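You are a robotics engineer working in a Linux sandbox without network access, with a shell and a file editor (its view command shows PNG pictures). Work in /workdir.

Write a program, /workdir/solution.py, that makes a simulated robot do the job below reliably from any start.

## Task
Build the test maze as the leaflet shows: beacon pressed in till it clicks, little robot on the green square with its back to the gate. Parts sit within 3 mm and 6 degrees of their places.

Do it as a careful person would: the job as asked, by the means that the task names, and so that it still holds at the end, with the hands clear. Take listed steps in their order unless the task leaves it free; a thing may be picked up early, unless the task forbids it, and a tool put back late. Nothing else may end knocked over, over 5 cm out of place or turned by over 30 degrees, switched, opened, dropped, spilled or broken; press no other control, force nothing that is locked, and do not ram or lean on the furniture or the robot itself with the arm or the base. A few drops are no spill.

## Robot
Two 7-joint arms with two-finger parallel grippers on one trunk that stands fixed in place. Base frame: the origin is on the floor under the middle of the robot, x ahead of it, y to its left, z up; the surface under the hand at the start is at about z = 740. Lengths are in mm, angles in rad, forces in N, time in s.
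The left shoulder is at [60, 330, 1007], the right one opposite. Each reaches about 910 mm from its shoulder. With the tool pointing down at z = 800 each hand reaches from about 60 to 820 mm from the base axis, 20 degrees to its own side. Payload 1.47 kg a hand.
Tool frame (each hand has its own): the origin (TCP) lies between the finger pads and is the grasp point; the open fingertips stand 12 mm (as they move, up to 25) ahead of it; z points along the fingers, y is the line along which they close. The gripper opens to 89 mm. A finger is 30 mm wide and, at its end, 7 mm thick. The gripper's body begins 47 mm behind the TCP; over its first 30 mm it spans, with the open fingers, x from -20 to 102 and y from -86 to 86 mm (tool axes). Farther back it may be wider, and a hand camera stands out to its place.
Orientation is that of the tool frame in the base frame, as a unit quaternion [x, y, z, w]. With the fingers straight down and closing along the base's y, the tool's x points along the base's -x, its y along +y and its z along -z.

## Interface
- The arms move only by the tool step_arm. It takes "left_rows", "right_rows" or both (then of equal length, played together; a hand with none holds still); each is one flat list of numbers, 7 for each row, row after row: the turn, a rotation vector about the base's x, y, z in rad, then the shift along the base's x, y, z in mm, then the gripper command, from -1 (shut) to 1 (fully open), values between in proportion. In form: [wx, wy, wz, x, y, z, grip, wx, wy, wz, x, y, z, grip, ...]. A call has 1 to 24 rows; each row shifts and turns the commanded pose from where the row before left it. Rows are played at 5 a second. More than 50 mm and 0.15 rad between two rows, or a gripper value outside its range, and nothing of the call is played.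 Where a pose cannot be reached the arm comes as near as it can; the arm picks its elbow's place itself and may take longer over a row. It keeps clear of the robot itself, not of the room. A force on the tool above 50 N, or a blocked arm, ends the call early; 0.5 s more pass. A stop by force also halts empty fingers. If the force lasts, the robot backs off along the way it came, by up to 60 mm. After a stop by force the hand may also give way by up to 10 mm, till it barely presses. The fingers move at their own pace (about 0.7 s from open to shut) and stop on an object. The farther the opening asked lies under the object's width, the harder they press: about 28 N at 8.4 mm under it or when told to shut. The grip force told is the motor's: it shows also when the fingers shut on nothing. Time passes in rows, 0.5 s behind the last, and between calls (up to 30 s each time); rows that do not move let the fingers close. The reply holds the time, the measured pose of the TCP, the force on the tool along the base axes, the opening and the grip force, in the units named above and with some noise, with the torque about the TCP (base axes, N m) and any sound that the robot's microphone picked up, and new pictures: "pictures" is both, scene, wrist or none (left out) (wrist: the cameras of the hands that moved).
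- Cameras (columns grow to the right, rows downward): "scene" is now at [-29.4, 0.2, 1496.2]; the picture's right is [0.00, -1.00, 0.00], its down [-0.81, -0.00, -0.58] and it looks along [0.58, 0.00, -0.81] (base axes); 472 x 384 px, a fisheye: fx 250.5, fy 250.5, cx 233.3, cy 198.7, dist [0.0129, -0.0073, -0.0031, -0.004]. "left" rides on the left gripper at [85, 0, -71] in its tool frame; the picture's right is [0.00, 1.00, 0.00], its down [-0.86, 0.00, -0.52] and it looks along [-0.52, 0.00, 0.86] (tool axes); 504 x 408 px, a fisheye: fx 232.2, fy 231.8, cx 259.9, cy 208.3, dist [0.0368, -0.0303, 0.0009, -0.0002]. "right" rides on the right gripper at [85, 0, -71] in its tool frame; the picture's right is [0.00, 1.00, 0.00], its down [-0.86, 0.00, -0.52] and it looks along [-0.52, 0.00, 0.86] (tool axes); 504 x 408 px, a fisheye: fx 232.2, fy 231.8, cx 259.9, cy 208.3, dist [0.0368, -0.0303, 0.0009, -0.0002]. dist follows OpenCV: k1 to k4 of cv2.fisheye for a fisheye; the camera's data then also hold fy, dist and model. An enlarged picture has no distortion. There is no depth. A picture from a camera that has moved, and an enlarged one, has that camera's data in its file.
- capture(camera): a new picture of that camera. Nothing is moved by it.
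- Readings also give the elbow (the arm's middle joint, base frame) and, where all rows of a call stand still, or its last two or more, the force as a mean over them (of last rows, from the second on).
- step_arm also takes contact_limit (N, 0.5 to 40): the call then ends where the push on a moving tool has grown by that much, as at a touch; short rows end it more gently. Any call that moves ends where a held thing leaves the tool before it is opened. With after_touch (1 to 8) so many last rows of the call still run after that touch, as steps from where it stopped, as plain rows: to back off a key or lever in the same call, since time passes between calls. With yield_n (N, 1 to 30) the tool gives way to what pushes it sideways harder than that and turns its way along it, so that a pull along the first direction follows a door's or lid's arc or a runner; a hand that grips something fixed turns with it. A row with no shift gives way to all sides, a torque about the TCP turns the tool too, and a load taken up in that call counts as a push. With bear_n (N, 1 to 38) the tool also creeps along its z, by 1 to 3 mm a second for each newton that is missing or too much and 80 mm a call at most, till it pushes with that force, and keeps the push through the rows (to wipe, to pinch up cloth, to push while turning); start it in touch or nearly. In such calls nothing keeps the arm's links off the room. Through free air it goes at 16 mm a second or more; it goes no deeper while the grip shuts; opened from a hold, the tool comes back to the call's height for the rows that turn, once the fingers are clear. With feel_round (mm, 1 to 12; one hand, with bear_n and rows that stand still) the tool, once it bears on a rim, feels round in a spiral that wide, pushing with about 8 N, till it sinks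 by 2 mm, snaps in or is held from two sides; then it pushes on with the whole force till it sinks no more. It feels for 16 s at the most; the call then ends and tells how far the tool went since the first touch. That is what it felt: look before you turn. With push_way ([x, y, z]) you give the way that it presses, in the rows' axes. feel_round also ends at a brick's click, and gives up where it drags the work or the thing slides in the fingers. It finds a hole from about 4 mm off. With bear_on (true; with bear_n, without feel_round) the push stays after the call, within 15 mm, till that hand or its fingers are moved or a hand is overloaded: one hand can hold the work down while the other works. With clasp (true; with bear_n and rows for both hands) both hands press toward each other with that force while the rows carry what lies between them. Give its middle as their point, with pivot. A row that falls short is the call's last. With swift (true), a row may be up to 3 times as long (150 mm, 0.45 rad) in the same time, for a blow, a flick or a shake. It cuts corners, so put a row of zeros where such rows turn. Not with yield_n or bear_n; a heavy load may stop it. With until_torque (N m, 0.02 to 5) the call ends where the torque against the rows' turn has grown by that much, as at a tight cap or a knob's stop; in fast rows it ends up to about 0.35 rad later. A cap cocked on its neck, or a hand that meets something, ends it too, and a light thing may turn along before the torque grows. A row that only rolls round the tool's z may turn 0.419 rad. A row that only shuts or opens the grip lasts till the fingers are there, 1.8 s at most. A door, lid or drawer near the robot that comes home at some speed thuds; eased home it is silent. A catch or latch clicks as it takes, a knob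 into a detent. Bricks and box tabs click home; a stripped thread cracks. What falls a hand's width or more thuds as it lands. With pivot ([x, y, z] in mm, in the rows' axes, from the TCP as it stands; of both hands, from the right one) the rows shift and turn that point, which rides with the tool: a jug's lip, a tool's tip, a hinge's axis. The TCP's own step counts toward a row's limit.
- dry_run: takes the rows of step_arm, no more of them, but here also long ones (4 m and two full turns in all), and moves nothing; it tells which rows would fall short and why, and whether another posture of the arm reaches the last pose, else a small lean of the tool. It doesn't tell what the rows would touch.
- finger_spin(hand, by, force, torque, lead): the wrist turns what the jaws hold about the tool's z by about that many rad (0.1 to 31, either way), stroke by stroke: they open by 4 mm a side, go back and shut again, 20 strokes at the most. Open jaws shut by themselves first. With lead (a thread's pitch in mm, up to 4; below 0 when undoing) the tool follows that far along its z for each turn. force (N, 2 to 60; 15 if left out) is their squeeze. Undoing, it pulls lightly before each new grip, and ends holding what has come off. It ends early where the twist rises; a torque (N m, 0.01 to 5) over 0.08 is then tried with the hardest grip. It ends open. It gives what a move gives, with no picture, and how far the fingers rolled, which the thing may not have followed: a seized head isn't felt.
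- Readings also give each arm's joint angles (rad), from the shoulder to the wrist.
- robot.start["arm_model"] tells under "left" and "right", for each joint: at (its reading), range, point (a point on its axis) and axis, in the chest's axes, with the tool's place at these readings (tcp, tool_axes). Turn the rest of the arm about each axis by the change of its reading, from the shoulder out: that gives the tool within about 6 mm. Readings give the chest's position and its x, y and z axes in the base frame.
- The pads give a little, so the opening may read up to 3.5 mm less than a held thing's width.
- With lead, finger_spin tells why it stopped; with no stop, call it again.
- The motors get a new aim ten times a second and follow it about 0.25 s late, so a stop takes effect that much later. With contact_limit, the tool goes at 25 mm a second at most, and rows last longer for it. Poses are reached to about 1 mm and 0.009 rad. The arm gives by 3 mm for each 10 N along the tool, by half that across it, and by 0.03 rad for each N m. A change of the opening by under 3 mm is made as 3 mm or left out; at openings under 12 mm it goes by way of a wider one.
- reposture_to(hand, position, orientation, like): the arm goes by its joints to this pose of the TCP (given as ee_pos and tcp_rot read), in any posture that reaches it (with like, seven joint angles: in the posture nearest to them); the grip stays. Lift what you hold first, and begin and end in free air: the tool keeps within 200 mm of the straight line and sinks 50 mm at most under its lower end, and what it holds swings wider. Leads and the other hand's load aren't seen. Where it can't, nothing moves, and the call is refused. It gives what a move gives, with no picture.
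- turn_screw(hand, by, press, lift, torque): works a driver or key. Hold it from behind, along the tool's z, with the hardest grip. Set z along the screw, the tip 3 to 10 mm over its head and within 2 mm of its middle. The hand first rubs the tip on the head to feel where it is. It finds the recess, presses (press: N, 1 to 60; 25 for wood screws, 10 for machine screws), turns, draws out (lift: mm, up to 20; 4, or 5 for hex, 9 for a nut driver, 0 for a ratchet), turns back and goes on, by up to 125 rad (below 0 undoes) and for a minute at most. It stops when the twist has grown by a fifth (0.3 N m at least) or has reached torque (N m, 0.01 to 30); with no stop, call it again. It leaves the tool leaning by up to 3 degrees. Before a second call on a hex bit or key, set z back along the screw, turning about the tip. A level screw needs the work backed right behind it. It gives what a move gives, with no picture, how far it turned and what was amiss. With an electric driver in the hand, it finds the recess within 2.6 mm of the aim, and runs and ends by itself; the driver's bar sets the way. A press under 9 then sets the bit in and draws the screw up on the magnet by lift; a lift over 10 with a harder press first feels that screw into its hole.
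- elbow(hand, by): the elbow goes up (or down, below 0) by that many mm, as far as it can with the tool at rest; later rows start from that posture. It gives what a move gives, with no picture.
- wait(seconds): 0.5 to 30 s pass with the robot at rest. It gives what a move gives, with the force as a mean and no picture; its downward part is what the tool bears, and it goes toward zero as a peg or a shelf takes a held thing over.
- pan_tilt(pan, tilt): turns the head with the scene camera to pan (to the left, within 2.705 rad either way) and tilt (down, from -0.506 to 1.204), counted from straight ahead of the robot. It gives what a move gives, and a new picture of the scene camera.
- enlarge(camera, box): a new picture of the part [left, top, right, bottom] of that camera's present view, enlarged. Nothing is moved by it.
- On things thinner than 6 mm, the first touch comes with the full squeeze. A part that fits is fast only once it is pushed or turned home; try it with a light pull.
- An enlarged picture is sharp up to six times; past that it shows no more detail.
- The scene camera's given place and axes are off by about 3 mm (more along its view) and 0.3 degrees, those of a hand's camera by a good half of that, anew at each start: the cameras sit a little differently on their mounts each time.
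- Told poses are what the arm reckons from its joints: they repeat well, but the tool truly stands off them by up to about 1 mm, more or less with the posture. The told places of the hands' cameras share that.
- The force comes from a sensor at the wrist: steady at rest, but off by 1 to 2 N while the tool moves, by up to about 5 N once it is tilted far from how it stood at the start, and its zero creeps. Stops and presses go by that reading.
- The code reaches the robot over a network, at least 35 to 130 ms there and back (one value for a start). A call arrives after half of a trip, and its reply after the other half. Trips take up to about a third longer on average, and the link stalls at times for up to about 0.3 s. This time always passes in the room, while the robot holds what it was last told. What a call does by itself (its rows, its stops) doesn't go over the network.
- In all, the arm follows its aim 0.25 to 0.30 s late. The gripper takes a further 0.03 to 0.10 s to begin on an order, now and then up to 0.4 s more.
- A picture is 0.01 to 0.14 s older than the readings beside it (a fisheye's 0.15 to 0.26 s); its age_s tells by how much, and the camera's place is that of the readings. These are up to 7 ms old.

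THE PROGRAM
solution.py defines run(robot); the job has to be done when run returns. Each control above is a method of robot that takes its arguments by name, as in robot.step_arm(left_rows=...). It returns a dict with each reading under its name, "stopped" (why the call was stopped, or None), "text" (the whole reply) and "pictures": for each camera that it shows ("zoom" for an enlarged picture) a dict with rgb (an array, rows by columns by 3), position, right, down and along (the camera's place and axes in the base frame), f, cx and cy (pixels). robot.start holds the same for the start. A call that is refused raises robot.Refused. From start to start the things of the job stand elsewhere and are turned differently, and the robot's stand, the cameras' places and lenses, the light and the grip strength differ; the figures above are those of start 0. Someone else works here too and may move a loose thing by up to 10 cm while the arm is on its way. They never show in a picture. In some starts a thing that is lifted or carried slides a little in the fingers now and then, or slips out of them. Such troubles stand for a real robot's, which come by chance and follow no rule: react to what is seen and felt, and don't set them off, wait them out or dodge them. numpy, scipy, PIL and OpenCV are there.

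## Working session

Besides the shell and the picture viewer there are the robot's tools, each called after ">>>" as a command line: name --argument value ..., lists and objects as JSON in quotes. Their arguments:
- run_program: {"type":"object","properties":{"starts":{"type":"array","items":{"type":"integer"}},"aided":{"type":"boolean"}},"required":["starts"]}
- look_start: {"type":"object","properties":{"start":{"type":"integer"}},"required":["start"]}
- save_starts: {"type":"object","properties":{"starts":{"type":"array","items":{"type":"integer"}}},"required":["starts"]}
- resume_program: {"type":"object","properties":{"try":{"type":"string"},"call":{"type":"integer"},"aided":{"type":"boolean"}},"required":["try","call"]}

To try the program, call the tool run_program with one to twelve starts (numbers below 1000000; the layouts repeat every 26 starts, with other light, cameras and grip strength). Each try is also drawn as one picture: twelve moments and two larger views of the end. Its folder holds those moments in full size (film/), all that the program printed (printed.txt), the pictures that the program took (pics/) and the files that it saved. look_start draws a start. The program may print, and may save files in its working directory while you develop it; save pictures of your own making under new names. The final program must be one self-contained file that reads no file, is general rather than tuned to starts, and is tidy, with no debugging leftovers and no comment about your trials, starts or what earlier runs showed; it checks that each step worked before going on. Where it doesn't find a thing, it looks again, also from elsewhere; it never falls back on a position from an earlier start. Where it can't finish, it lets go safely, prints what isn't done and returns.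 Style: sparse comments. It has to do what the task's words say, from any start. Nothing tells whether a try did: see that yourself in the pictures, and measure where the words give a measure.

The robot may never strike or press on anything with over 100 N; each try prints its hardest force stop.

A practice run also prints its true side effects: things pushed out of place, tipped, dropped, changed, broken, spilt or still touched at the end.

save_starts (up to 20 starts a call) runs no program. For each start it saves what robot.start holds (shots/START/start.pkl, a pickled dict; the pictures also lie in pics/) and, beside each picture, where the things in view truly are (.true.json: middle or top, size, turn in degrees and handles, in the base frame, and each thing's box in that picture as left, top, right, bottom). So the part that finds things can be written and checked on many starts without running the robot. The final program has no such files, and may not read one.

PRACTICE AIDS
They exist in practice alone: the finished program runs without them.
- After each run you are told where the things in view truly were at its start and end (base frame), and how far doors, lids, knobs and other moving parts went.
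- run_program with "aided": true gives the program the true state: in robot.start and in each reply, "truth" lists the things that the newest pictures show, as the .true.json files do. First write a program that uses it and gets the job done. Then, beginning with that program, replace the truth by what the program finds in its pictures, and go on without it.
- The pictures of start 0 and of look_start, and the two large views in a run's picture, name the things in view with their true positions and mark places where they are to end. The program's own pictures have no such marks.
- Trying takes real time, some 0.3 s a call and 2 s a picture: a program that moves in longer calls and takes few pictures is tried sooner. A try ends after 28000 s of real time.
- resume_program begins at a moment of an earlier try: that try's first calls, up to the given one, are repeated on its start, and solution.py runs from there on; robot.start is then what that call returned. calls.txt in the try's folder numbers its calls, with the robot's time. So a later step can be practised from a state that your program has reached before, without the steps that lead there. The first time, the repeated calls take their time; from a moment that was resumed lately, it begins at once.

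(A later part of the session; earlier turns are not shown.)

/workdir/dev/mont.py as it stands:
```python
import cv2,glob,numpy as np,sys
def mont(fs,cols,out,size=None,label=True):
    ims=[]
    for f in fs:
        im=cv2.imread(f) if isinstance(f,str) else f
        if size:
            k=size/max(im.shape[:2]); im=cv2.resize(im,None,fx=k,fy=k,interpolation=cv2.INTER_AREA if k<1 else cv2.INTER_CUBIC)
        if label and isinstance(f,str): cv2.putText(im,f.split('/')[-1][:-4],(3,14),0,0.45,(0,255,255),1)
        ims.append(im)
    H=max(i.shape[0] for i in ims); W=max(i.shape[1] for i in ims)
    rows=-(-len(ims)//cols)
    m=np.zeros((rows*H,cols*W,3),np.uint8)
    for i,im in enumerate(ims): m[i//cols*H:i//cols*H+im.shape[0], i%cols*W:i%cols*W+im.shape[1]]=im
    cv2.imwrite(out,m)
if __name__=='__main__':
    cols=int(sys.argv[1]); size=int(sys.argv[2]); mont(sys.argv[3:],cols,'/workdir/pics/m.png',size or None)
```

```bash
cd /workdir && cat src/60_plan.py
```

```text
# ---------------------------------------------------------------- choosing grasps and places

# Where the pads can take a part: a frame whose y is the closing line, the width, the half sizes, a cost,
# and the angle by which the part swings round as the fingers shut.
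Face = collections.namedtuple('Face', 'frame width halves cost swing', defaults=(0, 0))
WALL_FACES = [Face(frame((0, 0, 18)), 10, (33, 18)), Face(frame((0, 0, 18)) @ turn(X, 90), 36, (33, 5), 0.3),
              Face(frame((0, 0, 19)) @ turn(Z, 90), 74, (2, 16), 0.8)]
WALL_FACES += [Face(frame((0, 0, 18)), 10, (8, 18), abs(a) / 10, a) for a in (-50, -35, -20, 20, 35, 50)]
FACES = {
    'post': [Face(frame((0, 0, 18)) @ turn(Z, a), 16, (8, 18)) for a in (0, 90)]
    + [Face(frame((0, 0, 13)) @ turn(X, 90), 46, (3.5, 3.5), 1.5)],
    'wall': WALL_FACES,
    'gate': WALL_FACES,
    'beacon': [Face(frame((0, 0, 23.5)) @ turn(Z, a), 24, (1, 23)) for a in range(0, 180, 30)]
    + [Face(frame((0, 0, 26.2)) @ turn(X, 90), 72, (2, 2), 3)],
    'robot': [Face(frame((-6.7, 0, 37)), 24, (14, 14)), Face(frame((-6.7, 0, 31)) @ turn(Z, 90), 30, (11, 20), 0.2)],
}
LYING = {'post': [turn(Y, 90)], 'wall': [turn(X, 90), turn(X, -90)], 'gate': [turn(X, 90), turn(X, -90)],
         'beacon': [turn(Y, 90)], 'robot': []}
STANDING = {kind: [np.eye(4)] * (kind != 'beacon') for kind in PARTS}
TRUNK = Thing('trunk', np.eye(4), plain_shape(((-200, 110), span(200), (0, 1560)), PLAIN, 500))
# The table stands in a corner: the room's walls, with a margin, from the board's middle.
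CORNER = [(span(1500), (720, 1000), span(1500)), ((400, 700), span(1500), span(1500))]
GOOD_MOVE, EXTRA_MOVE, CLEAR_HEIGHT = 7.0, 3.0, 105.0
# How far each finger may stand off a part, what that costs, and the least room that it must leave.
OPEN_GAPS = ((8, 0, 1), (5, 0.4, 1), (3, 1.5, 1))
WIDE_GAPS = ((36, 0, 1),)
RELEASE_GAPS = ((5, 0, 1), (3, 0.3, 1), (1.3, 0.8, 0))


class Batch:
    """Arrays of equal length that are filtered together."""

    def __init__(self, **arrays):
        self.__dict__.update(arrays)

    def __getitem__(self, index):
        return Batch(**{name: array[index] for name, array in vars(self).items()})

    def __len__(self):
        return len(self.cost)

    def feasible(self):
        return self[np.isfinite(self.cost)]

    def thinned(self, count):
        """A sample that favours the cheap ones."""
        return self[np.argsort(self.cost - 3 * np.log(RNG.random(len(self))) * RNG.random(len(self)))[:count]]

    def best_of(self, groups):
        order = np.argsort(self.cost)
        return self[order[np.sort(np.unique(groups[order], return_index=True)[1])]]

    @staticmethod
    def joined(batches):
        return Batch(**{name: np.concatenate([getattr(b, name) for b in batches]) for name in vars(batches[0])})


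def unless(fine, cost):
    return np.where(fine, cost, np.inf)


def way_up(tools):
    """The steepest direction in the plane of the pads."""
    return unit(Z - tools[..., 2:3, 1] * tools[..., :3, 1])


def face_grasps(kind, pose, index):
    """Tool poses that take a part by one pair of faces, with a cost for how weakly they hold it."""
    local, width, halves, penalty, _ = FACES[kind][index]
    face = pose @ local
    grid = combinations(*(np.linspace(-h, h, max(2, round(h / 1.3) + 1)) for h in halves))
    heights = (2, 3.5, 5.5, 8, 11, 14, 18, 22, 26, 30, 35, 40, 46)
    batches = []
    for sign, tilt in itertools.product((1, -1), range(-50, 76, 5)):
        up = way_up(face)
        across = np.cross(up, sign * face[:3, 1])
        R = np.array([across, sign * face[:3, 1], -up]).T @ spin(1, np.radians(tilt))
        points = grid @ face[:3, [0, 2]].T
        low = ((apply(pose, SHAPES[kind].corners) - face[:3, 3]) @ up).min() + 15 * abs(R[:, 0] @ up)
        reach = np.ceil((abs(points @ across).max() + 8) / 4) * 4
        tips = combinations(np.arange(-reach, reach + 1, 4), heights) @ [across, up] + low * up
        x, z = ((points @ R[:, k]) - (tips @ R[:, k])[:, None] for k in (0, 2))
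        depth = np.minimum(15 - abs(x), np.minimum(-z, 34 + z))
        keep = depth.max(1) > 3.5
        tips, depth = tips[keep], depth[keep]
        shares = (depth > 0) / (depth > 0).sum(1, keepdims=True)
        middles = shares @ points
        spread = np.sqrt(np.maximum(shares @ (points ** 2).sum(1) - (middles ** 2).sum(1), 0))
        cost = (penalty + 1.5 * ramp(depth.max(1), 13, 3) ** 2 + 2 * ramp(spread, 9, 2) ** 2 + 0.04 * norm(middles)
                + 0.5 * (tilt / 60) ** 2 + 3 * face[2, 1] ** 2)
        tools, family = frame(face[:3, 3] + tips - fingertip(width) * R[:, 2], R), 1000 * index + 200 * sign + tilt
        batches.append(Batch(tool=tools, cost=cost, width=np.full(len(cost), width), family=np.full(len(cost), family)))
    return Batch.joined(batches)


class Trouble(Exception):
    """A step didn't work; the job goes on from what can be seen."""


class Move:
    """One hand takes a part with a grasp (the tool's pose in the part's frame) and sets it down at a target."""

    def __init__(self, kind, hand, pick, target, cost):
        self.kind, self.hand, self.target, self.cost, self.goal = kind, hand, target, cost, None
        self.grasp, self.width, self.swing = pick.grasp, pick.width, pick.swing

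    def tool_at(self, pose):
        return pose @ turn(Z, self.swing) @ self.grasp


class Planner:
    def __init__(self, arms, scene, parked):
        self.arms, self.scene = arms, scene
        self.bounds, self.taken = {}, []
        room = Thing('room', frame(scene.board.pose[:3, 3]), plain_shape(CORNER[0], PLAIN, 1000, CORNER))
        for hand, other in zip(HANDS, HANDS[::-1]):
            centres, radii = arms[other].spheres(parked[other])
            extents = [[span(0.8 * r, c) for c in centre] for centre, r in zip(centres, radii)]
            extents.append([span(h, c) for c, h in zip(arms[other].tool(parked[other])[:3, 3] + 70 * Z, (95, 105, 95))])
            self.bounds[hand] = [TRUNK, room, Thing('arm', np.eye(4), plain_shape(extents[0], PLAIN, 100, extents))]

    def arm_clearance(self, hand, joints, others):
        centres, radii = self.arms[hand].spheres(joints)
        gaps = np.minimum(distance(centres, others + self.bounds[hand]), centres[..., 2] - self.scene.table)
        return (gaps - radii).min(-1)

    def reach(self, hand, tools, others, lift=CLEAR_HEIGHT):
        """A posture for each tool pose from which the hand can rise, and its cost."""
        if not len(tools):
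            return np.zeros((0, 7)), np.zeros(0)
        joints, cost = self.arms[hand].postures(tools)
        gaps = self.arm_clearance(hand, joints, others)
        cost = unless(gaps > 5, 0.6 * cost + 2 * ramp(gaps, 35, 5) ** 2)
        fine = np.isfinite(cost)
        if lift and fine.any():
            lifted = shifted(tools[fine], lift * way_up(tools[fine]))
            raised, reached = self.arms[hand].follow(joints[fine], lifted, 3)
            cost[fine] += unless(reached & (self.arm_clearance(hand, raised, []) > 5), 0)
        return joints, cost

    def table_cost(self, tools, width):
        boxes, halves = hand_boxes(width)
        gaps = bottoms(tools[:, None] @ boxes, halves) - self.scene.table
        pads, body = gaps[:, :4].min(1), gaps[:, 4:].min(1)
        return unless((pads > 1) & (body > 3), 0.3 * ramp(pads, 5, 1) + 2 * ramp(body, 12, 3) ** 2)

    def room(self, tools, width, others, gaps):
        """For each tool pose the best gap to leave beside the part, and the cost of the room there and above."""
        best, cost, todo = np.zeros(len(tools)), np.full(len(tools), np.inf), np.arange(len(tools))
        for gap, penalty, least in gaps:
            todo = todo[cost[todo] > penalty]
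            boxes, halves = hand_boxes(width, gap)
            free = clearance(tools[todo, None] @ boxes, halves, others, 8.0, 110 * way_up(tools[todo]))
            trial = unless(free > least, penalty + 5 * ramp(free, 8, 0) ** 2)
            better = trial < cost[todo]
            best[todo[better]], cost[todo[better]] = gap, trial[better]
            todo = todo[free > gaps[-1][0] - gap - 1]
        return best, cost

    def picks(self, part, others, askew=False):
        """The grasps that can take a part where it is, with their costs; square ones if there are any."""
        kind, batches = part.kind, []
        askew_too = askew and abs(part.pose[2, 2]) > 0.95
        usable = [(i, face) for i, face in enumerate(FACES[kind])
                  if abs((part.pose @ face.frame)[2, 1]) < 0.75 and (askew_too or not face.swing)]
        for index, face in usable:
            pose, width = part.pose @ turn(Z, face.swing), face.width
            batch = face_grasps(kind, pose, index)
            batch.cost += self.table_cost(batch.tool, width)
            batch = batch.feasible().thinned(8000 // len(usable))
            palm = boxes_of((span(16), span(width / 2), (-60, fingertip(width) - 42)))
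            boxes, halves = map(np.concatenate, zip(hand_boxes(width + 3), palm))
            body = Thing(kind, nearest_twin(kind, pose, pose @ face.frame))
            can_swing = not face.swing or part_clearance(kind, shifted(pose, 4 * Z)[None], others)[0] > 2
            batch = batch[(clearance(batch.tool[:, None] @ boxes, halves, [body], 2.0) > 1) & can_swing]
            batch.cost += self.room(batch.tool, width, others, WIDE_GAPS if face.swing else OPEN_GAPS)[1]
            batch.grasp, batch.swing = inverse(pose) @ batch.tool, np.full(len(batch), face.swing)
            batches.append(batch.feasible())
        picks = Batch.joined(batches)
        picks.cost += 2.5 * ramp(-picks.tool[:, 2, 0], 0.2, 0.75)
        for missed in part.misses:
            picks.cost += 3 * (norm(difference(picks.tool, missed)[1]) < 0.4) if len(picks) else 0
        picks.cost += 4 * (part_clearance(part.kind, shifted(part.pose, 6 * Z)[None], others, sweep=80 * Z) < -2.5)
        cells = np.c_[picks.family, np.round(picks.tool[:, :3, 3] / 25)]
        _, leaders, cell = np.unique(cells, axis=0, return_index=True, return_inverse=True)
        picks.ease = np.stack([self.reach(hand, picks.tool[leaders], others)[1][cell.ravel()] for hand in HANDS], 1)
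        picks = picks[np.isfinite(picks.ease).any(1)]
        return picks if len(picks) or askew else self.picks(part, others, True)

    def moves(self, kind, picks, targets, others, final=False, held=False):
        """The best move to each target that has one, cheapest first."""
        i, t = np.nonzero(targets[:, 2, :3] @ picks.grasp[:, :3, 2].T < -0.22)[::-1]
        pairs = Batch(pick=i, target=t, cost=picks.cost[i] + picks.ease[i].min(1)).thinned(60000)
        tools, widths = targets[pairs.target] @ picks.grasp[pairs.pick], picks.width[pairs.pick]
        pairs.cost += 0.5 * (np.arccos(-tools[:, 2, 2].clip(-1, 1)) / 1.05) ** 2 + 3 * tools[:, 2, 1] ** 2
        if final:
            pairs.cost += unless(widths < 31, 2 * ramp(tools[:, 2, 0], 0.3, 0.9))
        for width in np.unique(widths):
            pairs.cost[widths == width] += self.table_cost(tools[widths == width], width)
        pairs = pairs.feasible().thinned(5000)
        tools, widths = targets[pairs.target] @ picks.grasp[pairs.pick], picks.width[pairs.pick]
        for width in np.unique(widths):
            pairs.cost[widths == width] += self.room(tools[widths == width], width, others, RELEASE_GAPS)[1]
        pairs = pairs.feasible()
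        pairs = pairs.best_of(picks.family[pairs.pick] * len(targets) + pairs.target)[:1200]
        options = []
        for k in range(len(HANDS)):
            option = pairs[np.isfinite(picks.ease[pairs.pick, k])]
            if not held:
                option.cost += self.reach(HANDS[k], picks.tool[option.pick], others)[1] - picks.ease[option.pick].min(1)
            option.cost += self.reach(HANDS[k], targets[option.target] @ picks.grasp[option.pick], others)[1]
            option.hand = np.full(len(option), k)
            options.append(option.feasible())
        best = Batch.joined(options)
        best = best.best_of(best.target)
        return [Move(kind, HANDS[k], picks[i], targets[t], cost)
                for k, i, t, cost in zip(best.hand, best.pick, best.target, best.cost)]

    def spots(self, kind, rests, others):
        """Resting poses in open places on the table."""
        grid = combinations(np.arange(350, 720, 25), np.arange(-450, 451, 25), [self.scene.table + 8])
        free = distance(grid, others)
        cost = unless(free > 48, 3 * ramp(free, 120, 48) ** 2 + norm((grid[:, :2] - (420, 0)) * (1, 0.6)) / 200)
        for spot in self.taken:
            cost[norm(grid - spot) < 90] = np.inf
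        chosen = []
        while np.isfinite(cost).any() and len(chosen) < 6:
            chosen.append(grid[cost.argmin()])
            cost[norm(grid - chosen[-1]) < 130] = np.inf
        poses = [frame(spot) @ turn(Z, yaw) @ rest @ frame(-SHAPES[kind].middle)
                 for spot in chosen for rest in rests for yaw in np.arange(0, 360, 30) + RNG.uniform(0, 30)]
        poses = [shifted(pose, (self.scene.table - lowest(kind, pose)) * Z) for pose in poses]
        return np.array(poses).reshape(-1, 4, 4)

    def set_asides(self, kind, picks, others, rests):
        return self.moves(kind, picks, self.spots(kind, rests, others), others)

    def unloading(self, load, pose, others):
        """A move that sets a held part down in the open: at rest if it can, else as it hangs."""
        picks = Batch(grasp=load.grasp[None], width=np.array([load.width]), family=np.zeros(1, int), cost=np.zeros(1),
                      swing=np.zeros(1), ease=unless(np.array([HANDS]) == load.hand, 0))
        for rests in (STANDING[load.kind] + LYING[load.kind], [frame(R=pose[:3, :3])]):
            for move in self.moves(load.kind, picks, self.spots(load.kind, rests, others), others, held=True):
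                return move
        raise Trouble(f'there is no place for the {load.kind}')

    def route(self, part, place, others, stops=2):
        """The cheapest series of moves found that brings a part to its place, and its cost."""
        kind, picks = part.kind, self.picks(part, others)
        targets = twins(kind, place)[::15 if kind == 'beacon' else 1]
        best = self.moves(kind, picks, targets, others, final=True)[:1]
        cost = best[0].cost if best else np.inf
        for rests, further in ((STANDING, 0), (LYING, 0), (LYING, 1))[:3 if stops > 1 else stops]:
            if cost < GOOD_MOVE or (further and cost < 3 * GOOD_MOVE):
                break
            found = 0
            for move in self.set_asides(kind, picks, others, rests[kind])[:12]:
                if move.cost + EXTRA_MOVE + 1 > cost or found > 1:
                    break
                rest, rest_cost = self.route(Thing(kind, move.target), place, others, further)
                found += bool(rest)
                if move.cost + EXTRA_MOVE + rest_cost < cost:
                    best, cost = [move] + rest, move.cost + EXTRA_MOVE + rest_cost
        return best, cost

    def clear_level(self, loaded):
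        """The height to keep above: a load goes just over the tallest part, an empty hand where it sees well."""
        tops = [apply(thing.pose, thing.shape.corners)[:, 2].max() for thing in self.scene.parts + [self.scene.board]]
        return max(max(tops) + 20, self.scene.table + CLEAR_HEIGHT * (not loaded))

    def hover(self, hand, tool, width, load=None):
        """The posture above a tool pose, with the hand and its load clear of all that is low."""
        boxes, halves = hand_boxes(width)
        low = bottoms(tool @ boxes, halves).min()
        if load:
            low = min(low, lowest(load.kind, tool @ inverse(load.grasp)))
        up, arm = way_up(tool), self.arms[hand]
        above = shifted(tool, up * max(20, self.clear_level(load) - low) / up[2])
        joints, cost = arm.postures(np.array([tool, above]))
        followed, fine = arm.follow(joints[:1], above[None])
        if not np.isfinite(cost[0]) or not (fine[0] or np.isfinite(cost[1])):
            raise Trouble('a pose is out of reach')
        return followed[0] if fine[0] else joints[1]

    def tracks(self, hand, start, end, final, body, others):
        """Low, short series of tool poses from one posture toward another, from which `final` can be reached."""
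        arm, shares = self.arms[hand], np.linspace(0, 1, 24)[:, None]
        curved = arm.tool(start + shares * (end - start))
        shift, twist = difference(curved[-1], curved[0])
        line, turning = curved[0, :3, 3] + shares * shift, rotation(shares * twist) @ curved[0, :3, :3]
        obstacles = others + self.bounds[hand]
        for tools in (frame(line, turning), frame(line, curved[:, :3, :3]), curved):
            low = bottoms(tools[:, None] @ body[0], body[1]).min(1)
            tools[:, 2, 3] += np.linspace(low[0], low[-1], len(low)) - low
            joints, fine = [start], clearance(tools[:, None] @ body[0], body[1], obstacles).min() > 6
            for tool in [*tools[1:], final] if fine else []:
                (posture,), (reached,) = arm.follow(joints[-1][None], tool[None], 3)
                joints.append(posture)
                fine &= reached
            if fine and self.arm_clearance(hand, np.array(joints), others).min() > 3:
                yield tools

    def passable(self, hand, starts, ends, body, others):
        """The room round the arm and a body in the tool's frame along straight joint motions; the tool's track."""
        shares = np.linspace(0, 1, 25)[:, None]
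        joints = starts[:, None] * (1 - shares) + ends[:, None] * shares
        tools = self.arms[hand].tool(joints)
        boxes = tools.reshape(-1, 1, 4, 4) @ body[0]
        gaps = np.minimum(clearance(boxes, body[1], others + self.bounds[hand], 20.0),
                          bottoms(boxes, body[1]).min(1) - self.scene.table - 60).reshape(len(starts), -1)
        gaps = np.minimum(gaps, self.arm_clearance(hand, joints, others))
        return gaps, tools[..., :3, 3]

    def path(self, hand, start, end, body, others, direct=True):
        """Postures to pass through on the way from one to another."""
        arm = self.arms[hand]
        vias = (start + end) / 2 + RNG.standard_normal((400, 7)) * RNG.uniform(0.05, 0.7, (400, 1))
        vias = vias[np.argsort(norm(vias - start) + norm(vias - end))]
        vias = np.vstack([(start + end) / 2, vias[arm.margin(vias) > 0.2]])[0 if direct else 1:]
        for some in np.split(vias, [1, 20, 80, 200]):
            legs = [self.passable(hand, np.tile(q, (len(some), 1)), some, body, others) for q in (start, end)]
            fine = np.ones(len(some), bool)
            for gaps, points in legs:
                fine &= (gaps >= np.minimum(18, gaps[:, :1] - 1 + 0.1 * norm(points - points[:, :1]))).all(1)
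            if fine.any():
                via = some[fine.argmax()]
                stops = [start, end] if np.allclose(via, (start + end) / 2) else [start, via, end]
                return [q for a, b in zip(stops, stops[1:]) for q in self.pieces(arm, a, b)]
        raise Trouble('the arm has no free way')

    def pieces(self, arm, start, end):
        """A joint motion cut up so that the tool keeps near a straight line in each piece."""
        shares = np.linspace(0, 1, 13)[:, None]
        points = arm.tool(start + shares * (end - start))[:, :3, 3]
        off = points - (points[0] + shares * (points[-1] - points[0]))
        if norm(off).max() < 130 and points[:, 2].min() > points[[0, -1], 2].min() - 30:
            return [end]
        return self.pieces(arm, start, (start + end) / 2) + self.pieces(arm, (start + end) / 2, end)
```

View /workdir/pics/m.png

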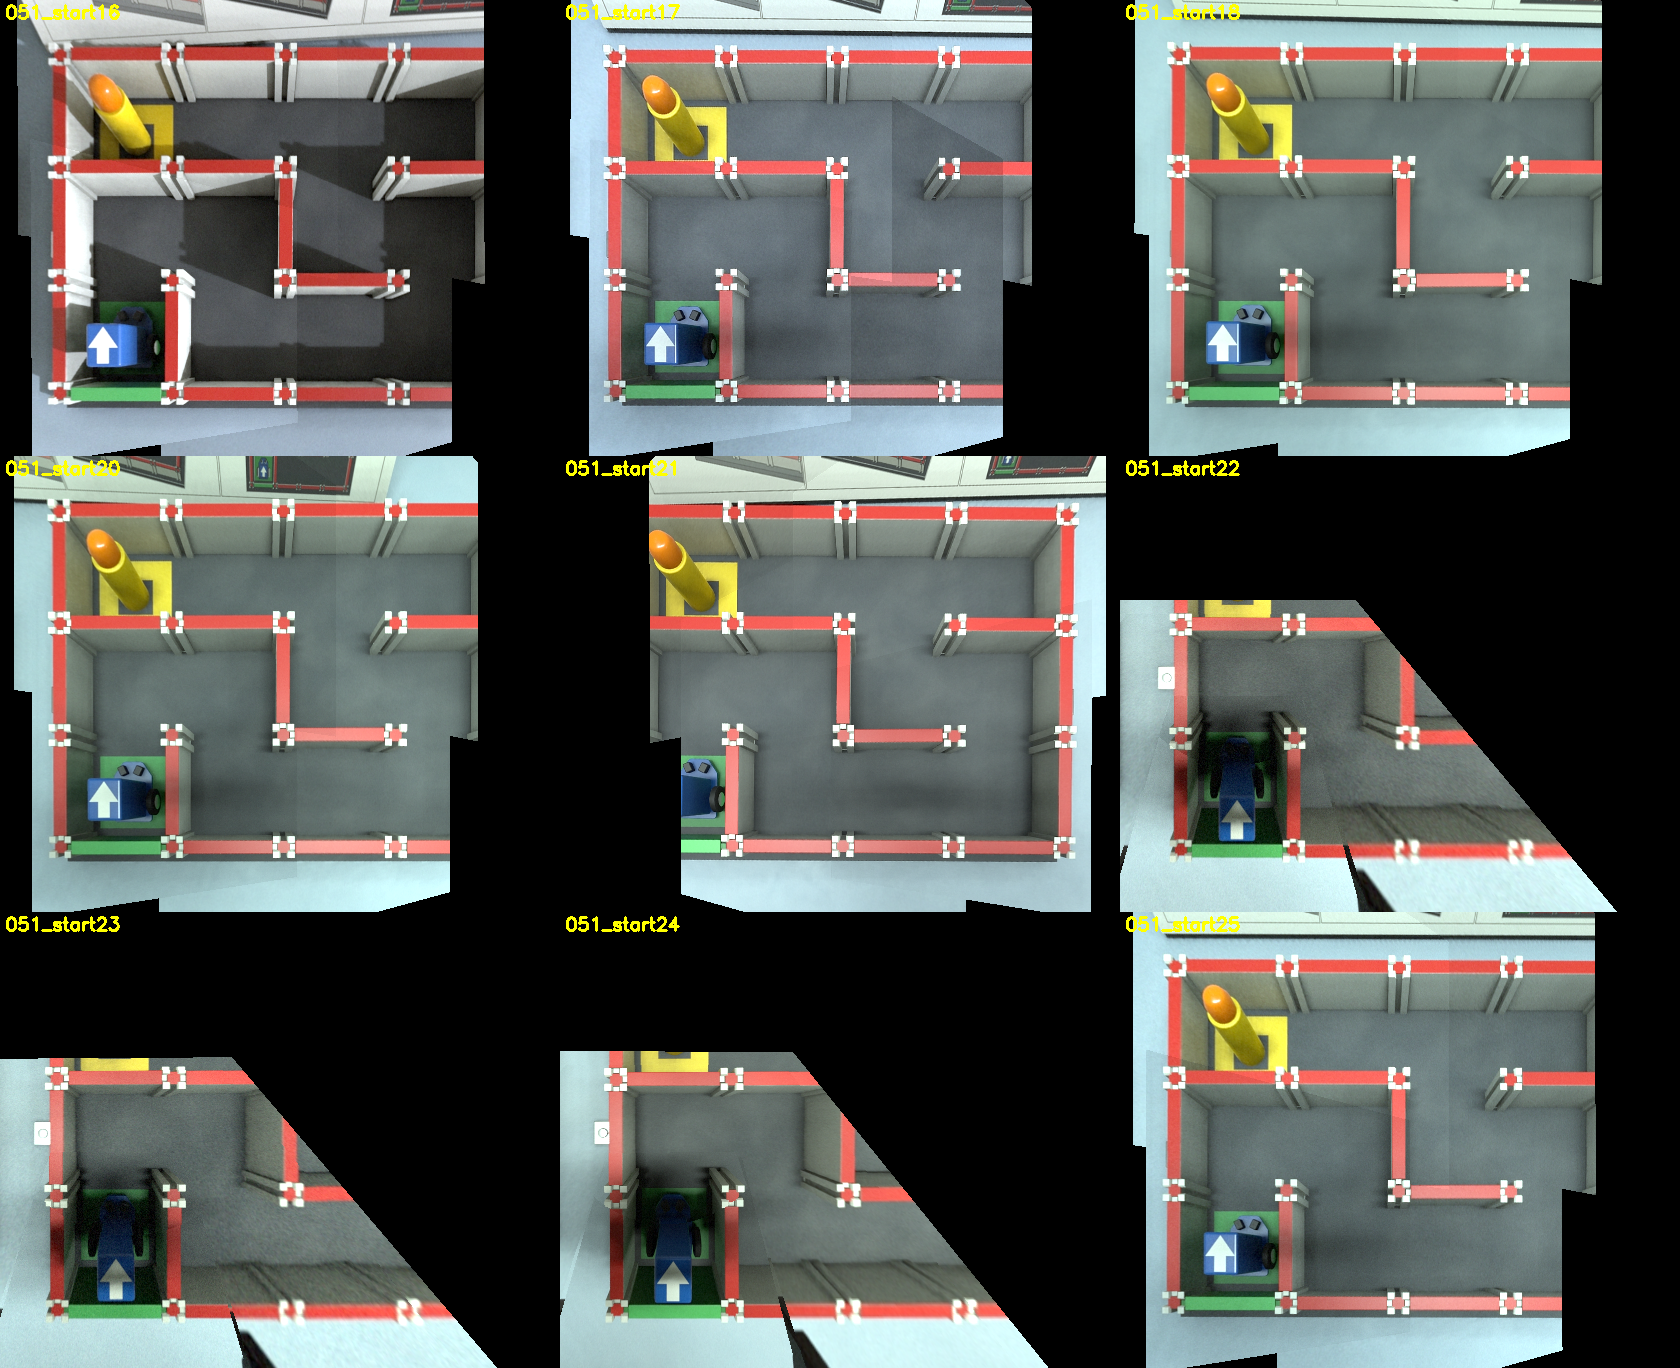

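View /workdir/pics/leaf16.png

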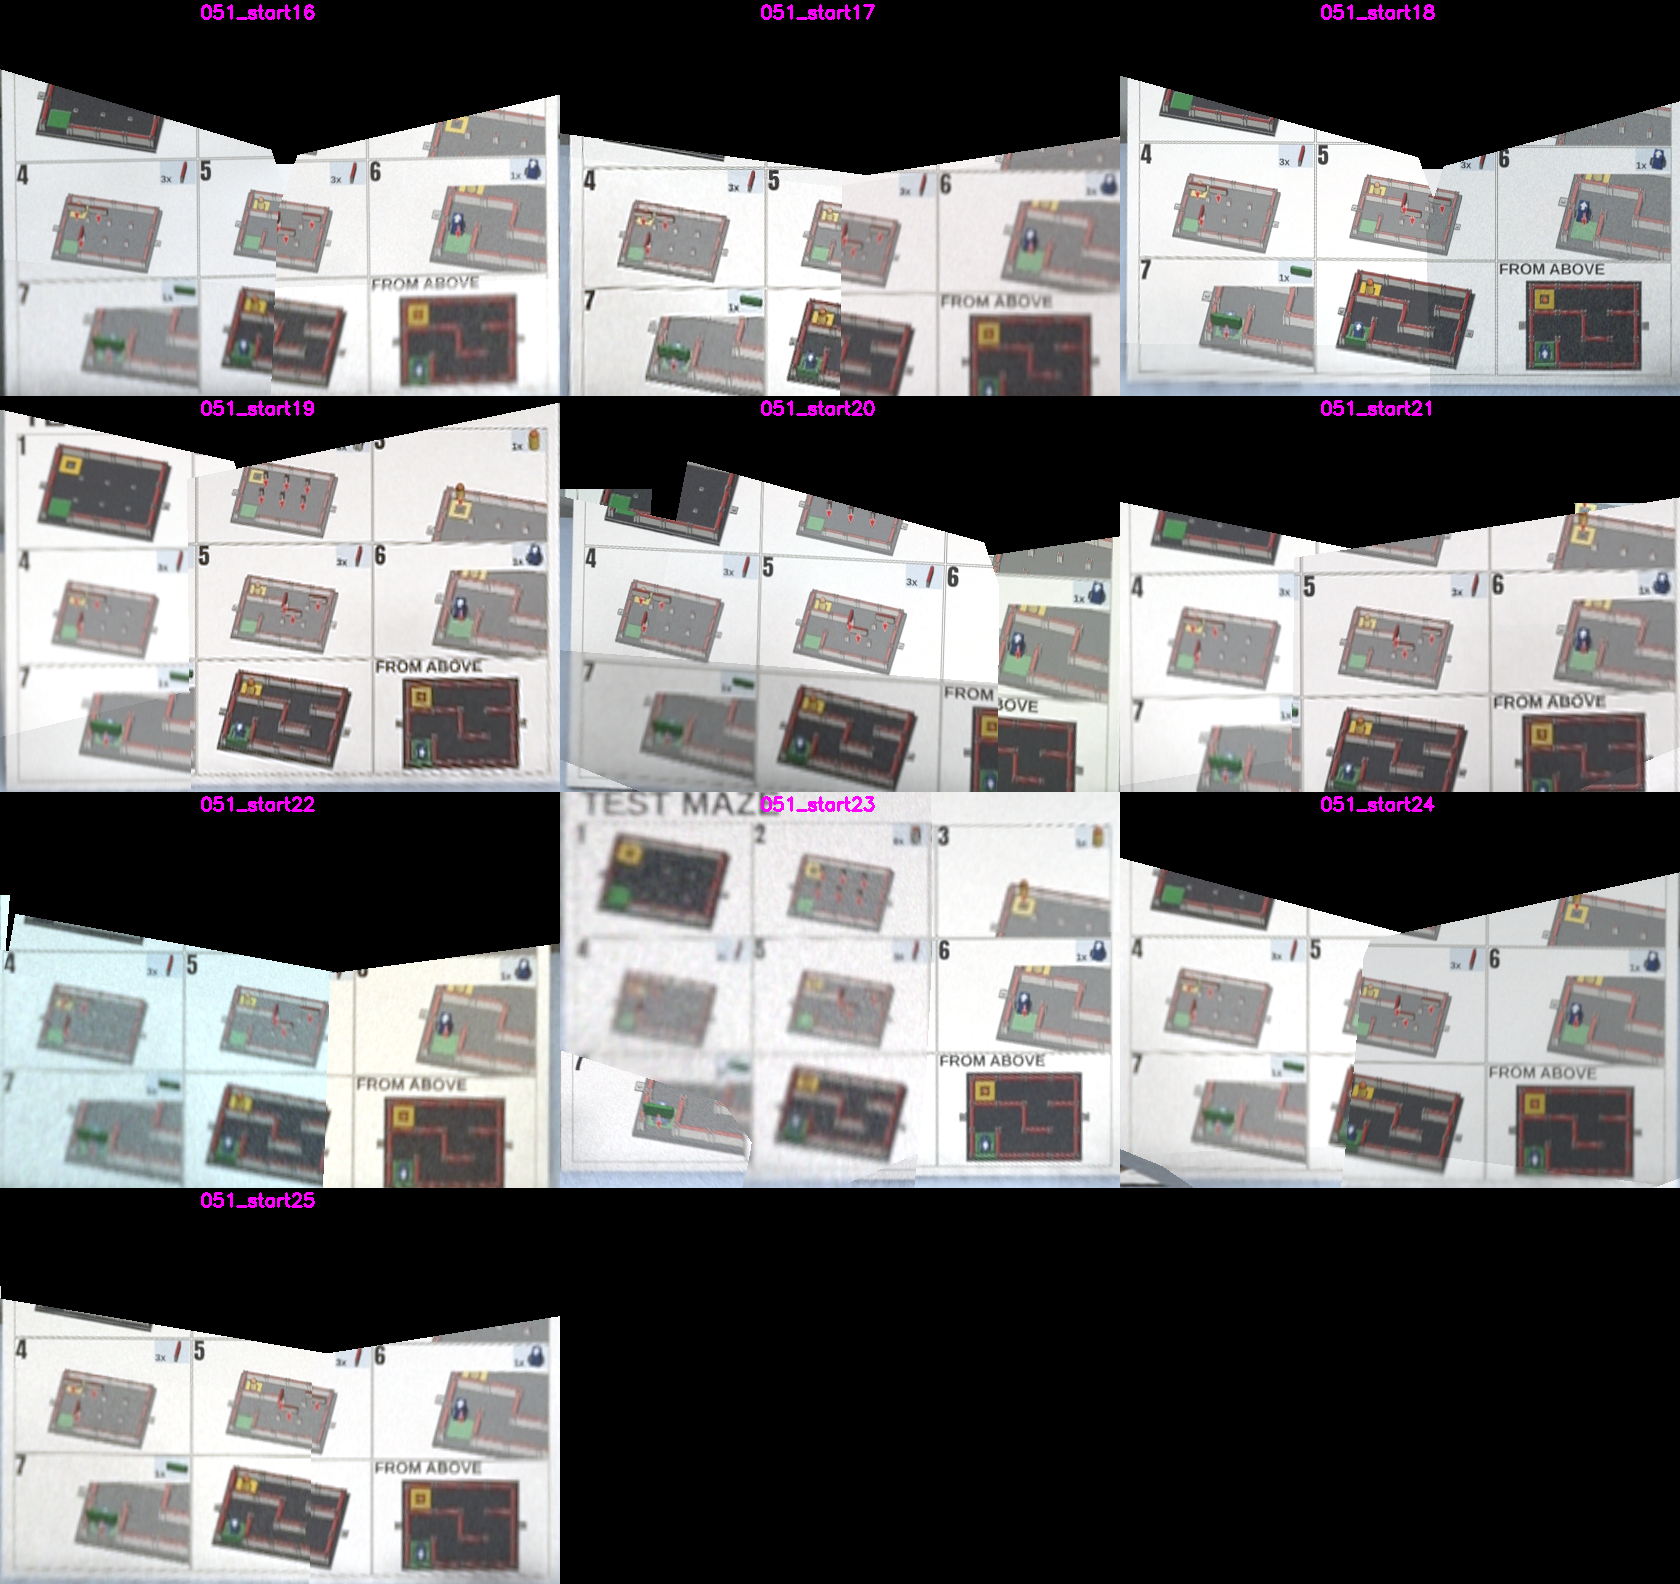

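```bash
cd /workdir && export OMP_NUM_THREADS=1 && ls runs/051_start23/film | tail -4; ls runs/051_start23/pics | sort -n | tail -16; cat dev/noway.py; cat dev/plan2.py; sed -n 1,80p dev/lib.py
```

```text
08_793s.png
09_1004s.png
10_1174s.png
11_1333s.png
847_zoom.json
847_zoom.png
848_zoom.json
848_zoom.png
849_zoom.json
849_zoom.png
850_zoom.json
850_zoom.png
856_zoom.json
856_zoom.png
859_zoom.json
859_zoom.png
870_zoom.json
870_zoom.png
871_zoom.json
871_zoom.png
exec(open('/workdir/dev/lib.py').read())
def state(K,call):
    now={}
    for l in K.R.log[:call+1]:
        if isinstance(l[2],dict): now.update(l[2])
    return now
def check(run,k,call):
    K=Kept(run); sc=K.scene(k); job=Job(K.R); job.scene=sc; sc.table=sc.board.pose[2,3]-SLAB
    job.planner=pl=Planner(job.rig.arms,sc,job.parked)
    job.rig.now.update(state(K,call))
    for hand in HANDS:
        q=job.rig.joints(hand); arm=job.rig.arms[hand]
        print(hand,q,job.rig.tool(hand)[:3,3],'parked',job.parked[hand], 'gap',pl.arm_clearance(hand,q,sc.things()),pl.arm_clearance(hand,job.parked[hand],sc.things()))
        if apart(job.rig.tool(hand),arm.tool(job.parked[hand]))>20:
            for n,qq in (('now',q),('park',job.parked[hand])):
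                c,r=arm.spheres(qq)
                print(n,[np.round(distance(c,[b])-r) for b in pl.bounds[hand]])
                print(pl.passable(hand,qq[None],qq[None],job.body(hand),sc.things())[0][0,0])
            print(pl.passable(hand,q[None],job.parked[hand][None],job.body(hand),sc.things())[0].round())
            for i in range(3):
                try: print(len(pl.path(hand,q,job.parked[hand],job.body(hand),sc.things())))
                except Trouble as e: print(e)
    return job
if __name__=='__main__':
    check(sys.argv[1],int(sys.argv[2]),int(sys.argv[3]))
exec(open('/workdir/dev/plan1.py').read().split("if __name__")[0])
class R: 
    start=start; Refused=Exception
def simulate(sc,verbose=True):
    job=Job(R); job.scene=sc; job.planner=Planner(arms,sc,parked); n=0
    while any(map(job.open_places,job.steps)) and n<40:
        step=next(filter(job.open_places,job.steps)); t=time.time(); n+=1
        try: p,mv=job.choose(step)
        except Trouble as e:
            print('  TROUBLE',e,[(str(p),round(lean(p.pose))) for p in sc.loose(step[0])],'t %.1f'%(time.time()-t))
            ps=sc.loose(step[0]); p=ps[0] if ps else Thing(step[0],np.eye(4))
            if not ps: sc.parts.append(p)
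            p.goal=job.open_places(step)[0]; p.pose=sc.board.pose@p.goal; continue
        pose=p.pose; d=[]
        for m in mv:
            d.append('%s w%d s%d %d>%d c%.1f'%(m.hand[0],m.width,m.swing,tilt_of(m.tool_at(pose)),tilt_of(m.target@m.grasp),m.cost)); pose=m.target
        if len(mv)>1 or mv[0].cost>4 or time.time()-t>5 or mv[0].goal is None: print('  %-26s lean %3d t %4.1f'%(p,lean(p.pose),time.time()-t),' | '.join(d),flush=True)
        p.pose=mv[0].target; p.goal=mv[0].goal
    print('  moves',n)
if __name__=='__main__':
    for s in map(int,sys.argv[1:]):
        print('layout',s); simulate(load(s))
import glob,sys,json,pickle,time,os
sys.path.insert(0,'/workdir/dev')
exec(''.join(open(f).read() for f in sorted(glob.glob('/workdir/src/*.py'))))
from mont import mont
np.set_printoptions(precision=2,suppress=True,linewidth=170)
def loadpic(f):
    d=json.load(open(f[:-4]+'.json'))
    d={k:(np.array(v) if isinstance(v,list) else v) for k,v in d.items()}
    d['rgb']=cv2.imread(f)[:,:,::-1].copy()
    return d
def asview(p,gain=(1.12,1,0.95)):
    R=Rotation.from_matrix(np.array([p['right'],p['down'],p['along']]).T).as_matrix()
    return View((p['rgb']/255*np.array(gain)).astype(np.float32),frame(p['position'],R),p['f'],(p['cx'],p['cy']))
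def draw(view,things,k=1,gamma=0.8,others=(),col=(0,255,0)):
    im=np.clip(view.image**gamma*255,0,255).astype(np.uint8)[:,:,::-1]
    im=cv2.resize(im,None,fx=k,fy=k,interpolation=cv2.INTER_CUBIC if k>1 else cv2.INTER_AREA).copy()
    for t in things:
        e=t.shape.edges[outline(t.shape.edges,apply(inverse(t.pose),view.eye[None]))[0]]
        e=e[in_sight(t.shape,t.pose,e[:,:3],view,others)]
        for u,v in (view.project(apply(t.pose,e[:,:3]))+0.5)*k-0.5:
            cv2.circle(im,(int(round(u*8)),int(round(v*8))),8 if k>=1.5 else 4,col,-1,cv2.LINE_AA,3)
    return im
def truthpose(t):
    kind={'maze post':'post','maze wall':'wall','green gate':'gate','little robot':'robot'}.get(t['name'],t['name'])
    return kind,np.array(t['centre']),t['yaw'],t['tilt']
class Replay:
    """Plays a logged run back; raises StopIteration-like error at divergence."""
    class Refused(Exception): pass
    class Diverged(BaseException): pass
    def __init__(s,d,strict=True):
        s.d=d; s.log=pickle.load(open(d+'/log.pkl','rb')); s.i=0; s.strict=strict
        nums=sorted({int(os.path.basename(f).split('_')[0]) for f in glob.glob(d+'/pics/*.png')})
        s.num=dict(zip([i for i,l in enumerate(s.log) if isinstance(l[2],dict) and l[2]['pictures']],nums))
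        s.start=s.reply(0)
    def reply(s,i):
        r=s.log[i][2]
        if isinstance(r,str): raise s.Refused(r)
        r=dict(r); r['pictures']={c:dict(p,rgb=cv2.imread(f'{s.d}/pics/{s.num[i]:03d}_{c}.png')[:,:,::-1].copy()) for c,p in r['pictures'].items()}
        return r
    def __getattr__(s,name):
        def f(**kw):
            s.i+=1
            if s.i>=len(s.log) or s.log[s.i][0]!=name: raise s.Diverged(f'call {s.i}: {name}')
            return s.reply(s.i)
        return f
def truth_of(layout):
    out={}
    for f in glob.glob(f'/workdir/shots/{layout}/pics/*.true.json'):
        d=json.load(open(f)); d=d if isinstance(d,list) else d.get('things',d)
        for t in d: out[(t['name'],tuple(t['centre']))]=t
    return list(out.values())
def survey_views(d):
    R=Replay(d); rig=Rig(R); out={'scene':[],'left':[],'right':[]}; done=set()
    while R.i+1<len(R.log):
        name,kw,_=R.log[R.i+1]
        if name=='enlarge':
            cam=kw['camera']
            if cam in HANDS and cam not in done: rig.calibrate(cam); done.add(cam); continue
            out[cam].append(rig.look(cam,np.zeros((1,3))))
        elif name=='pan_tilt': rig.aim_head(0,0)
        else: rig.call(name,**kw)
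    s=int(d.split('start')[1])%26
    ph=[t for t in truth_of(s) if 'holder' in t['name']][0]; c=ph['centre']
    B=frame((c[0]+15,c[1]-300,755) if ph['name']=='post holder' else (c[0],c[1]+300,755))
    return out,B,s
SURVEYS=['/workdir/runs/010_start0']+sorted(glob.glob('/workdir/runs/011_*'))
def stored(s):
    L,B=pickle.load(open(f'/workdir/dev/sv{s}.pkl','rb')); ms=[]
    for im,pose,f,c,valid,hands in L:
        m=View(im.astype(np.float32),pose,f,c,valid.astype(np.float32)); m.hand=[Hand(h,88.8) for h in hands]; ms.append(m)
    return ms,B
PAL=np.array([(200,200,200),(0,0,255),(0,200,0),(0,255,255),(0,128,255),(255,80,0),(30,70,120)],np.float32)
def classes(v):
    e=np.maximum(v.evidence()[...,:DARK],0); return np.clip(e@PAL,0,255).astype(np.uint8)
class Kept:
    def __init__(s,d):
        s.d=d if d.startswith('/') else glob.glob('/workdir/runs/'+d+'*')[0]; s.items=pickle.load(open(s.d+'/kept.pkl','rb')); s.R=Replay(s.d)
    def view(s,k,j=0):
        tag,pose,f,c=s.items[k-1]['views'][j]; call,cam,gain,tool,width=tag
        v=View(s.R.reply(call)['pictures']['zoom']['rgb']*(gain/np.float32(255)),pose,f,c)
```

```bash
cd /workdir && cat src/40_arm.py; grep -n "leaflet" src/*.py
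```

```text
# ---------------------------------------------------------------- the arm and the hand

UPPER, FORE, WRIST = np.array([52.5, 0, 293]), np.array([-77.5, 0, 342.5]), np.array([-76, 0, 246.8])
FULL_OPEN = 89.0


def spin(axis, angles):
    c, s = np.cos(angles), np.sin(angles)
    R = np.zeros(np.shape(angles) + (3, 3))
    i, j = (axis + 1) % 3, (axis + 2) % 3
    R[..., axis, axis], R[..., i, i], R[..., j, j], R[..., j, i], R[..., i, j] = 1, c, c, s, -s
    return R


class Arm:
    """Kinematics of one arm. The left arm's roll joints count the other way round."""

    def __init__(self, hand, start):
        model = start['arm_model'][hand]
        self.side = 1 if hand == 'left' else -1
        self.signs = np.array([-self.side, 1] * 3 + [-self.side])
        self.shoulder = np.array(model['point'][0]) + start['chest position']
        self.low, self.high = np.array(model['range']).T

    def chain(self, joints):
        """The tool's pose, and each joint's axis and a point on it."""
        q = joints * self.signs
        R, p = np.eye(3), np.broadcast_to(self.shoulder, q.shape[:-1] + (3,))
        axes, points = [], []
        for i, link in enumerate((None, None, UPPER, FORE, None, WRIST, None)):
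            axis = 1 if i % 2 else 2
            R = R @ spin(axis, q[..., i])
            axes.append(R[..., axis] * self.signs[i])
            points.append(p)
            if link is not None:
                p = p + R @ link
        return frame(p, R @ spin(2, np.pi)), np.stack(axes, -2), np.stack(points, -2)

    def tool(self, joints):
        return self.chain(joints)[0]

    def margin(self, joints):
        """How far a posture is from the joints' limits, from stretched and from folded."""
        limits = np.minimum(joints - self.low, self.high - joints).min(-1)
        return np.minimum(limits, np.minimum(joints[..., 3] - 0.42, 2.95 - joints[..., 3]))

    def postures(self, tools):
        """The best posture for each tool pose and its cost, which is infinite out of reach."""
        q7 = np.linspace(-2.85, 2.85, 77)
        R6 = tools[:, None, :3, :3] @ spin(2, -np.pi - q7)
        reach = tools[:, None, :3, 3] - R6 @ WRIST - self.shoulder
        length, pivot = norm(reach), R6[..., 1]
        cosine = (length ** 2 - UPPER @ UPPER - FORE @ FORE) / (2 * norm(UPPER) * norm(FORE))
        q4 = np.arccos(np.clip(cosine, -1, 1)) + np.arctan2(UPPER[0], UPPER[2]) - np.arctan2(FORE[0], FORE[2])
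        local = spin(1, -q4) @ UPPER + FORE
        flat = reach - (reach * pivot).sum(-1, keepdims=True) * pivot
        share = local[..., 2] / norm(flat)
        possible = (abs(cosine) < 1) & (abs(share) < 1)
        rest = np.sqrt(np.maximum(1 - share ** 2, 0))
        options, costs = [], []
        for swing in (-1, 1):
            forearm = unit(flat) * share[..., None] + swing * rest[..., None] * np.cross(pivot, unit(flat))
            across = unit((reach - local[..., 2:] * forearm) * np.sign(local[..., :1]))
            R4 = np.stack([across, np.cross(forearm, across), forearm], -1)
            R3, wrist = R4 @ spin(1, -q4), np.swapaxes(R4, -1, -2) @ R6
            q5 = np.arctan2(-wrist[..., 0, 1], wrist[..., 1, 1])
            q6 = np.arctan2(-wrist[..., 2, 0], wrist[..., 2, 2])
            elbow = R3 @ UPPER
            for flip in (-1, 1):
                q = np.stack([np.arctan2(flip * R3[..., 1, 2], flip * R3[..., 0, 2]),
                              flip * np.arccos(np.clip(R3[..., 2, 2], -1, 1)),
                              np.arctan2(flip * R3[..., 2, 1], -flip * R3[..., 2, 0]),
                              q4, q5, q6, np.broadcast_to(q7, q4.shape)], -1) * self.signs
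                margin = self.margin(q)
                cost = (0.12 * q[..., 0] ** 2 + 0.25 * q[..., 2] ** 2 + 0.12 * q[..., 4] ** 2 + 0.03 * q[..., 6] ** 2
                        + 3 * ramp(margin, 0.55, 0.15) ** 2 + 0.8 * ramp(q6, 0.35, -0.3)
                        + 2 * ramp(elbow[..., 2], 150, -100))
                options.append(q)
                costs.append(np.where(possible & (margin > 0.15) & (elbow[..., 2] > -50), cost, np.inf))
        options, costs = np.concatenate(options, 1), np.concatenate(costs, 1)
        best, rows = costs.argmin(1), np.arange(len(tools))
        return options[rows, best], costs[rows, best]

    def follow(self, joints, tools, steps=8):
        """Where the joints go when the tool moves straight to other poses; and whether it gets there."""
        start = self.tool(joints)
        shift, spin_by = difference(tools, start)
        fine = np.ones(len(joints), bool)
        for share in np.r_[np.arange(1, steps + 1) / steps, 1, 1]:
            aim = frame(start[:, :3, 3] + share * shift, rotation(share * spin_by) @ start[:, :3, :3])
            tool, axes, points = self.chain(joints)
            J = np.concatenate([np.cross(axes, tool[:, None, :3, 3] - points) / 300, axes], -1)
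            offset, twist = difference(aim, tool)
            error = np.concatenate([offset / 300, twist], -1)[..., None]
            change = (J @ np.linalg.solve(np.swapaxes(J, 1, 2) @ J + 1e-4 * np.eye(6), error))[..., 0]
            joints = joints + np.clip(change, -0.3, 0.3)
            fine &= self.margin(joints) > 0.1
        return joints, fine & (norm(difference(tools, self.tool(joints))[0]) < 0.5)

    def spheres(self, joints):
        """Centres and radii of spheres that cover the arm from the elbow to the flange."""
        tool, axes, points = self.chain(joints)
        elbow, wrist = points[..., 3, :], points[..., 4, :]
        flange = [tool[..., :3, 3] - back * tool[..., :3, 2] for back in (185, 225, 260)]
        centres = [elbow + share * (wrist - elbow) for share in (0, 0.25, 0.5, 0.75, 1)] + flange
        centres += [(wrist + flange[-1]) / 2, elbow + 65 * self.side * axes[..., 3, :]]
        return np.stack(centres, -2), np.array([75, 90, 80, 75, 70, 48, 50, 52, 60, 70])


def fingertip(width):
    """How far the fingertips stand ahead of the grasp point."""
    return np.sqrt(55 ** 2 - (width / 2 - 9) ** 2) - 30.04


PAD_LENGTH, PAD_HALF = 38.0, 15.5
HAND_BODY = [(span(23), span(52), (-85, -46)), (span(32), span(52), (-125, -85)), (span(38), span(48), (-170, -125)),
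             ((-58, -33), span(18), (-126, -84)), ((72, 103), span(23), (-102, -60)), ((30, 80), span(16), (-130, -84))]


def hand_boxes(width, gap=0.0):
    """Boxes that cover the hand while each finger goes from a width out by a gap; the first two are the pads."""
    near, far = width / 2, min(width / 2 + gap, FULL_OPEN / 2)
    front, back = fingertip(2 * near), fingertip(2 * far)
    finger = [(span(PAD_HALF), (near, far + 7), (back - PAD_LENGTH, front)),
              (span(9), (near + 7, far + 13.5), (back - 42, front - 7.5)),
              (span(15.5), (near + 2, far + 20), (back - 58, front - 38)),
              (span(7.5), (near + 12, far + 33), (back - 75, front - 50)),
              (span(7.5), (near + 25, max(far + 42, 62)), (back - 100, front - 64))]
    return boxes_of(*[(x, np.multiply(ys, s), z) for x, ys, z in finger for s in (-1, 1)], *HAND_BODY)


class Hand:
    """The parts of the hand that hide things from its camera."""
    kind = 'hand'

    def __init__(self, pose, width):
        self.pose, self.shape = pose, self
        self.boxes, self.halves = (part[:11] for part in hand_boxes(width))
        self.middle = pose[:3, 3]

    @property
    def solids(self):
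        extents = self.boxes[:, :3, 3, None] + self.halves[..., None] * (-1, 1)
        return [block(*extent, PLAIN) for extent in extents]


src/10_geometry.py:1:"""Builds the test maze from its leaflet: posts, beacon, walls, little robot, gate."""
src/20_shapes.py:182:def leaflet_shape():
src/20_shapes.py:210:    'leaflet': leaflet_shape(),
src/30_vision.py:115:                        colour = PLAIN if thing.kind == 'leaflet' else colour
src/45_scene.py:104:        found = [locate('leaflet', views, poses, (3, 3, 0.3, 0.05, 0.3, 2), self.fixtures)]
src/45_scene.py:125:            if thing.kind != 'leaflet':
src/45_scene.py:318:            if thing.kind != 'leaflet' and self.visible(thing, view, others) > 0.12:
src/70_job.py:12:    """The leaflet's steps: the kind of part, and its places in the board's frame from left to right."""
```

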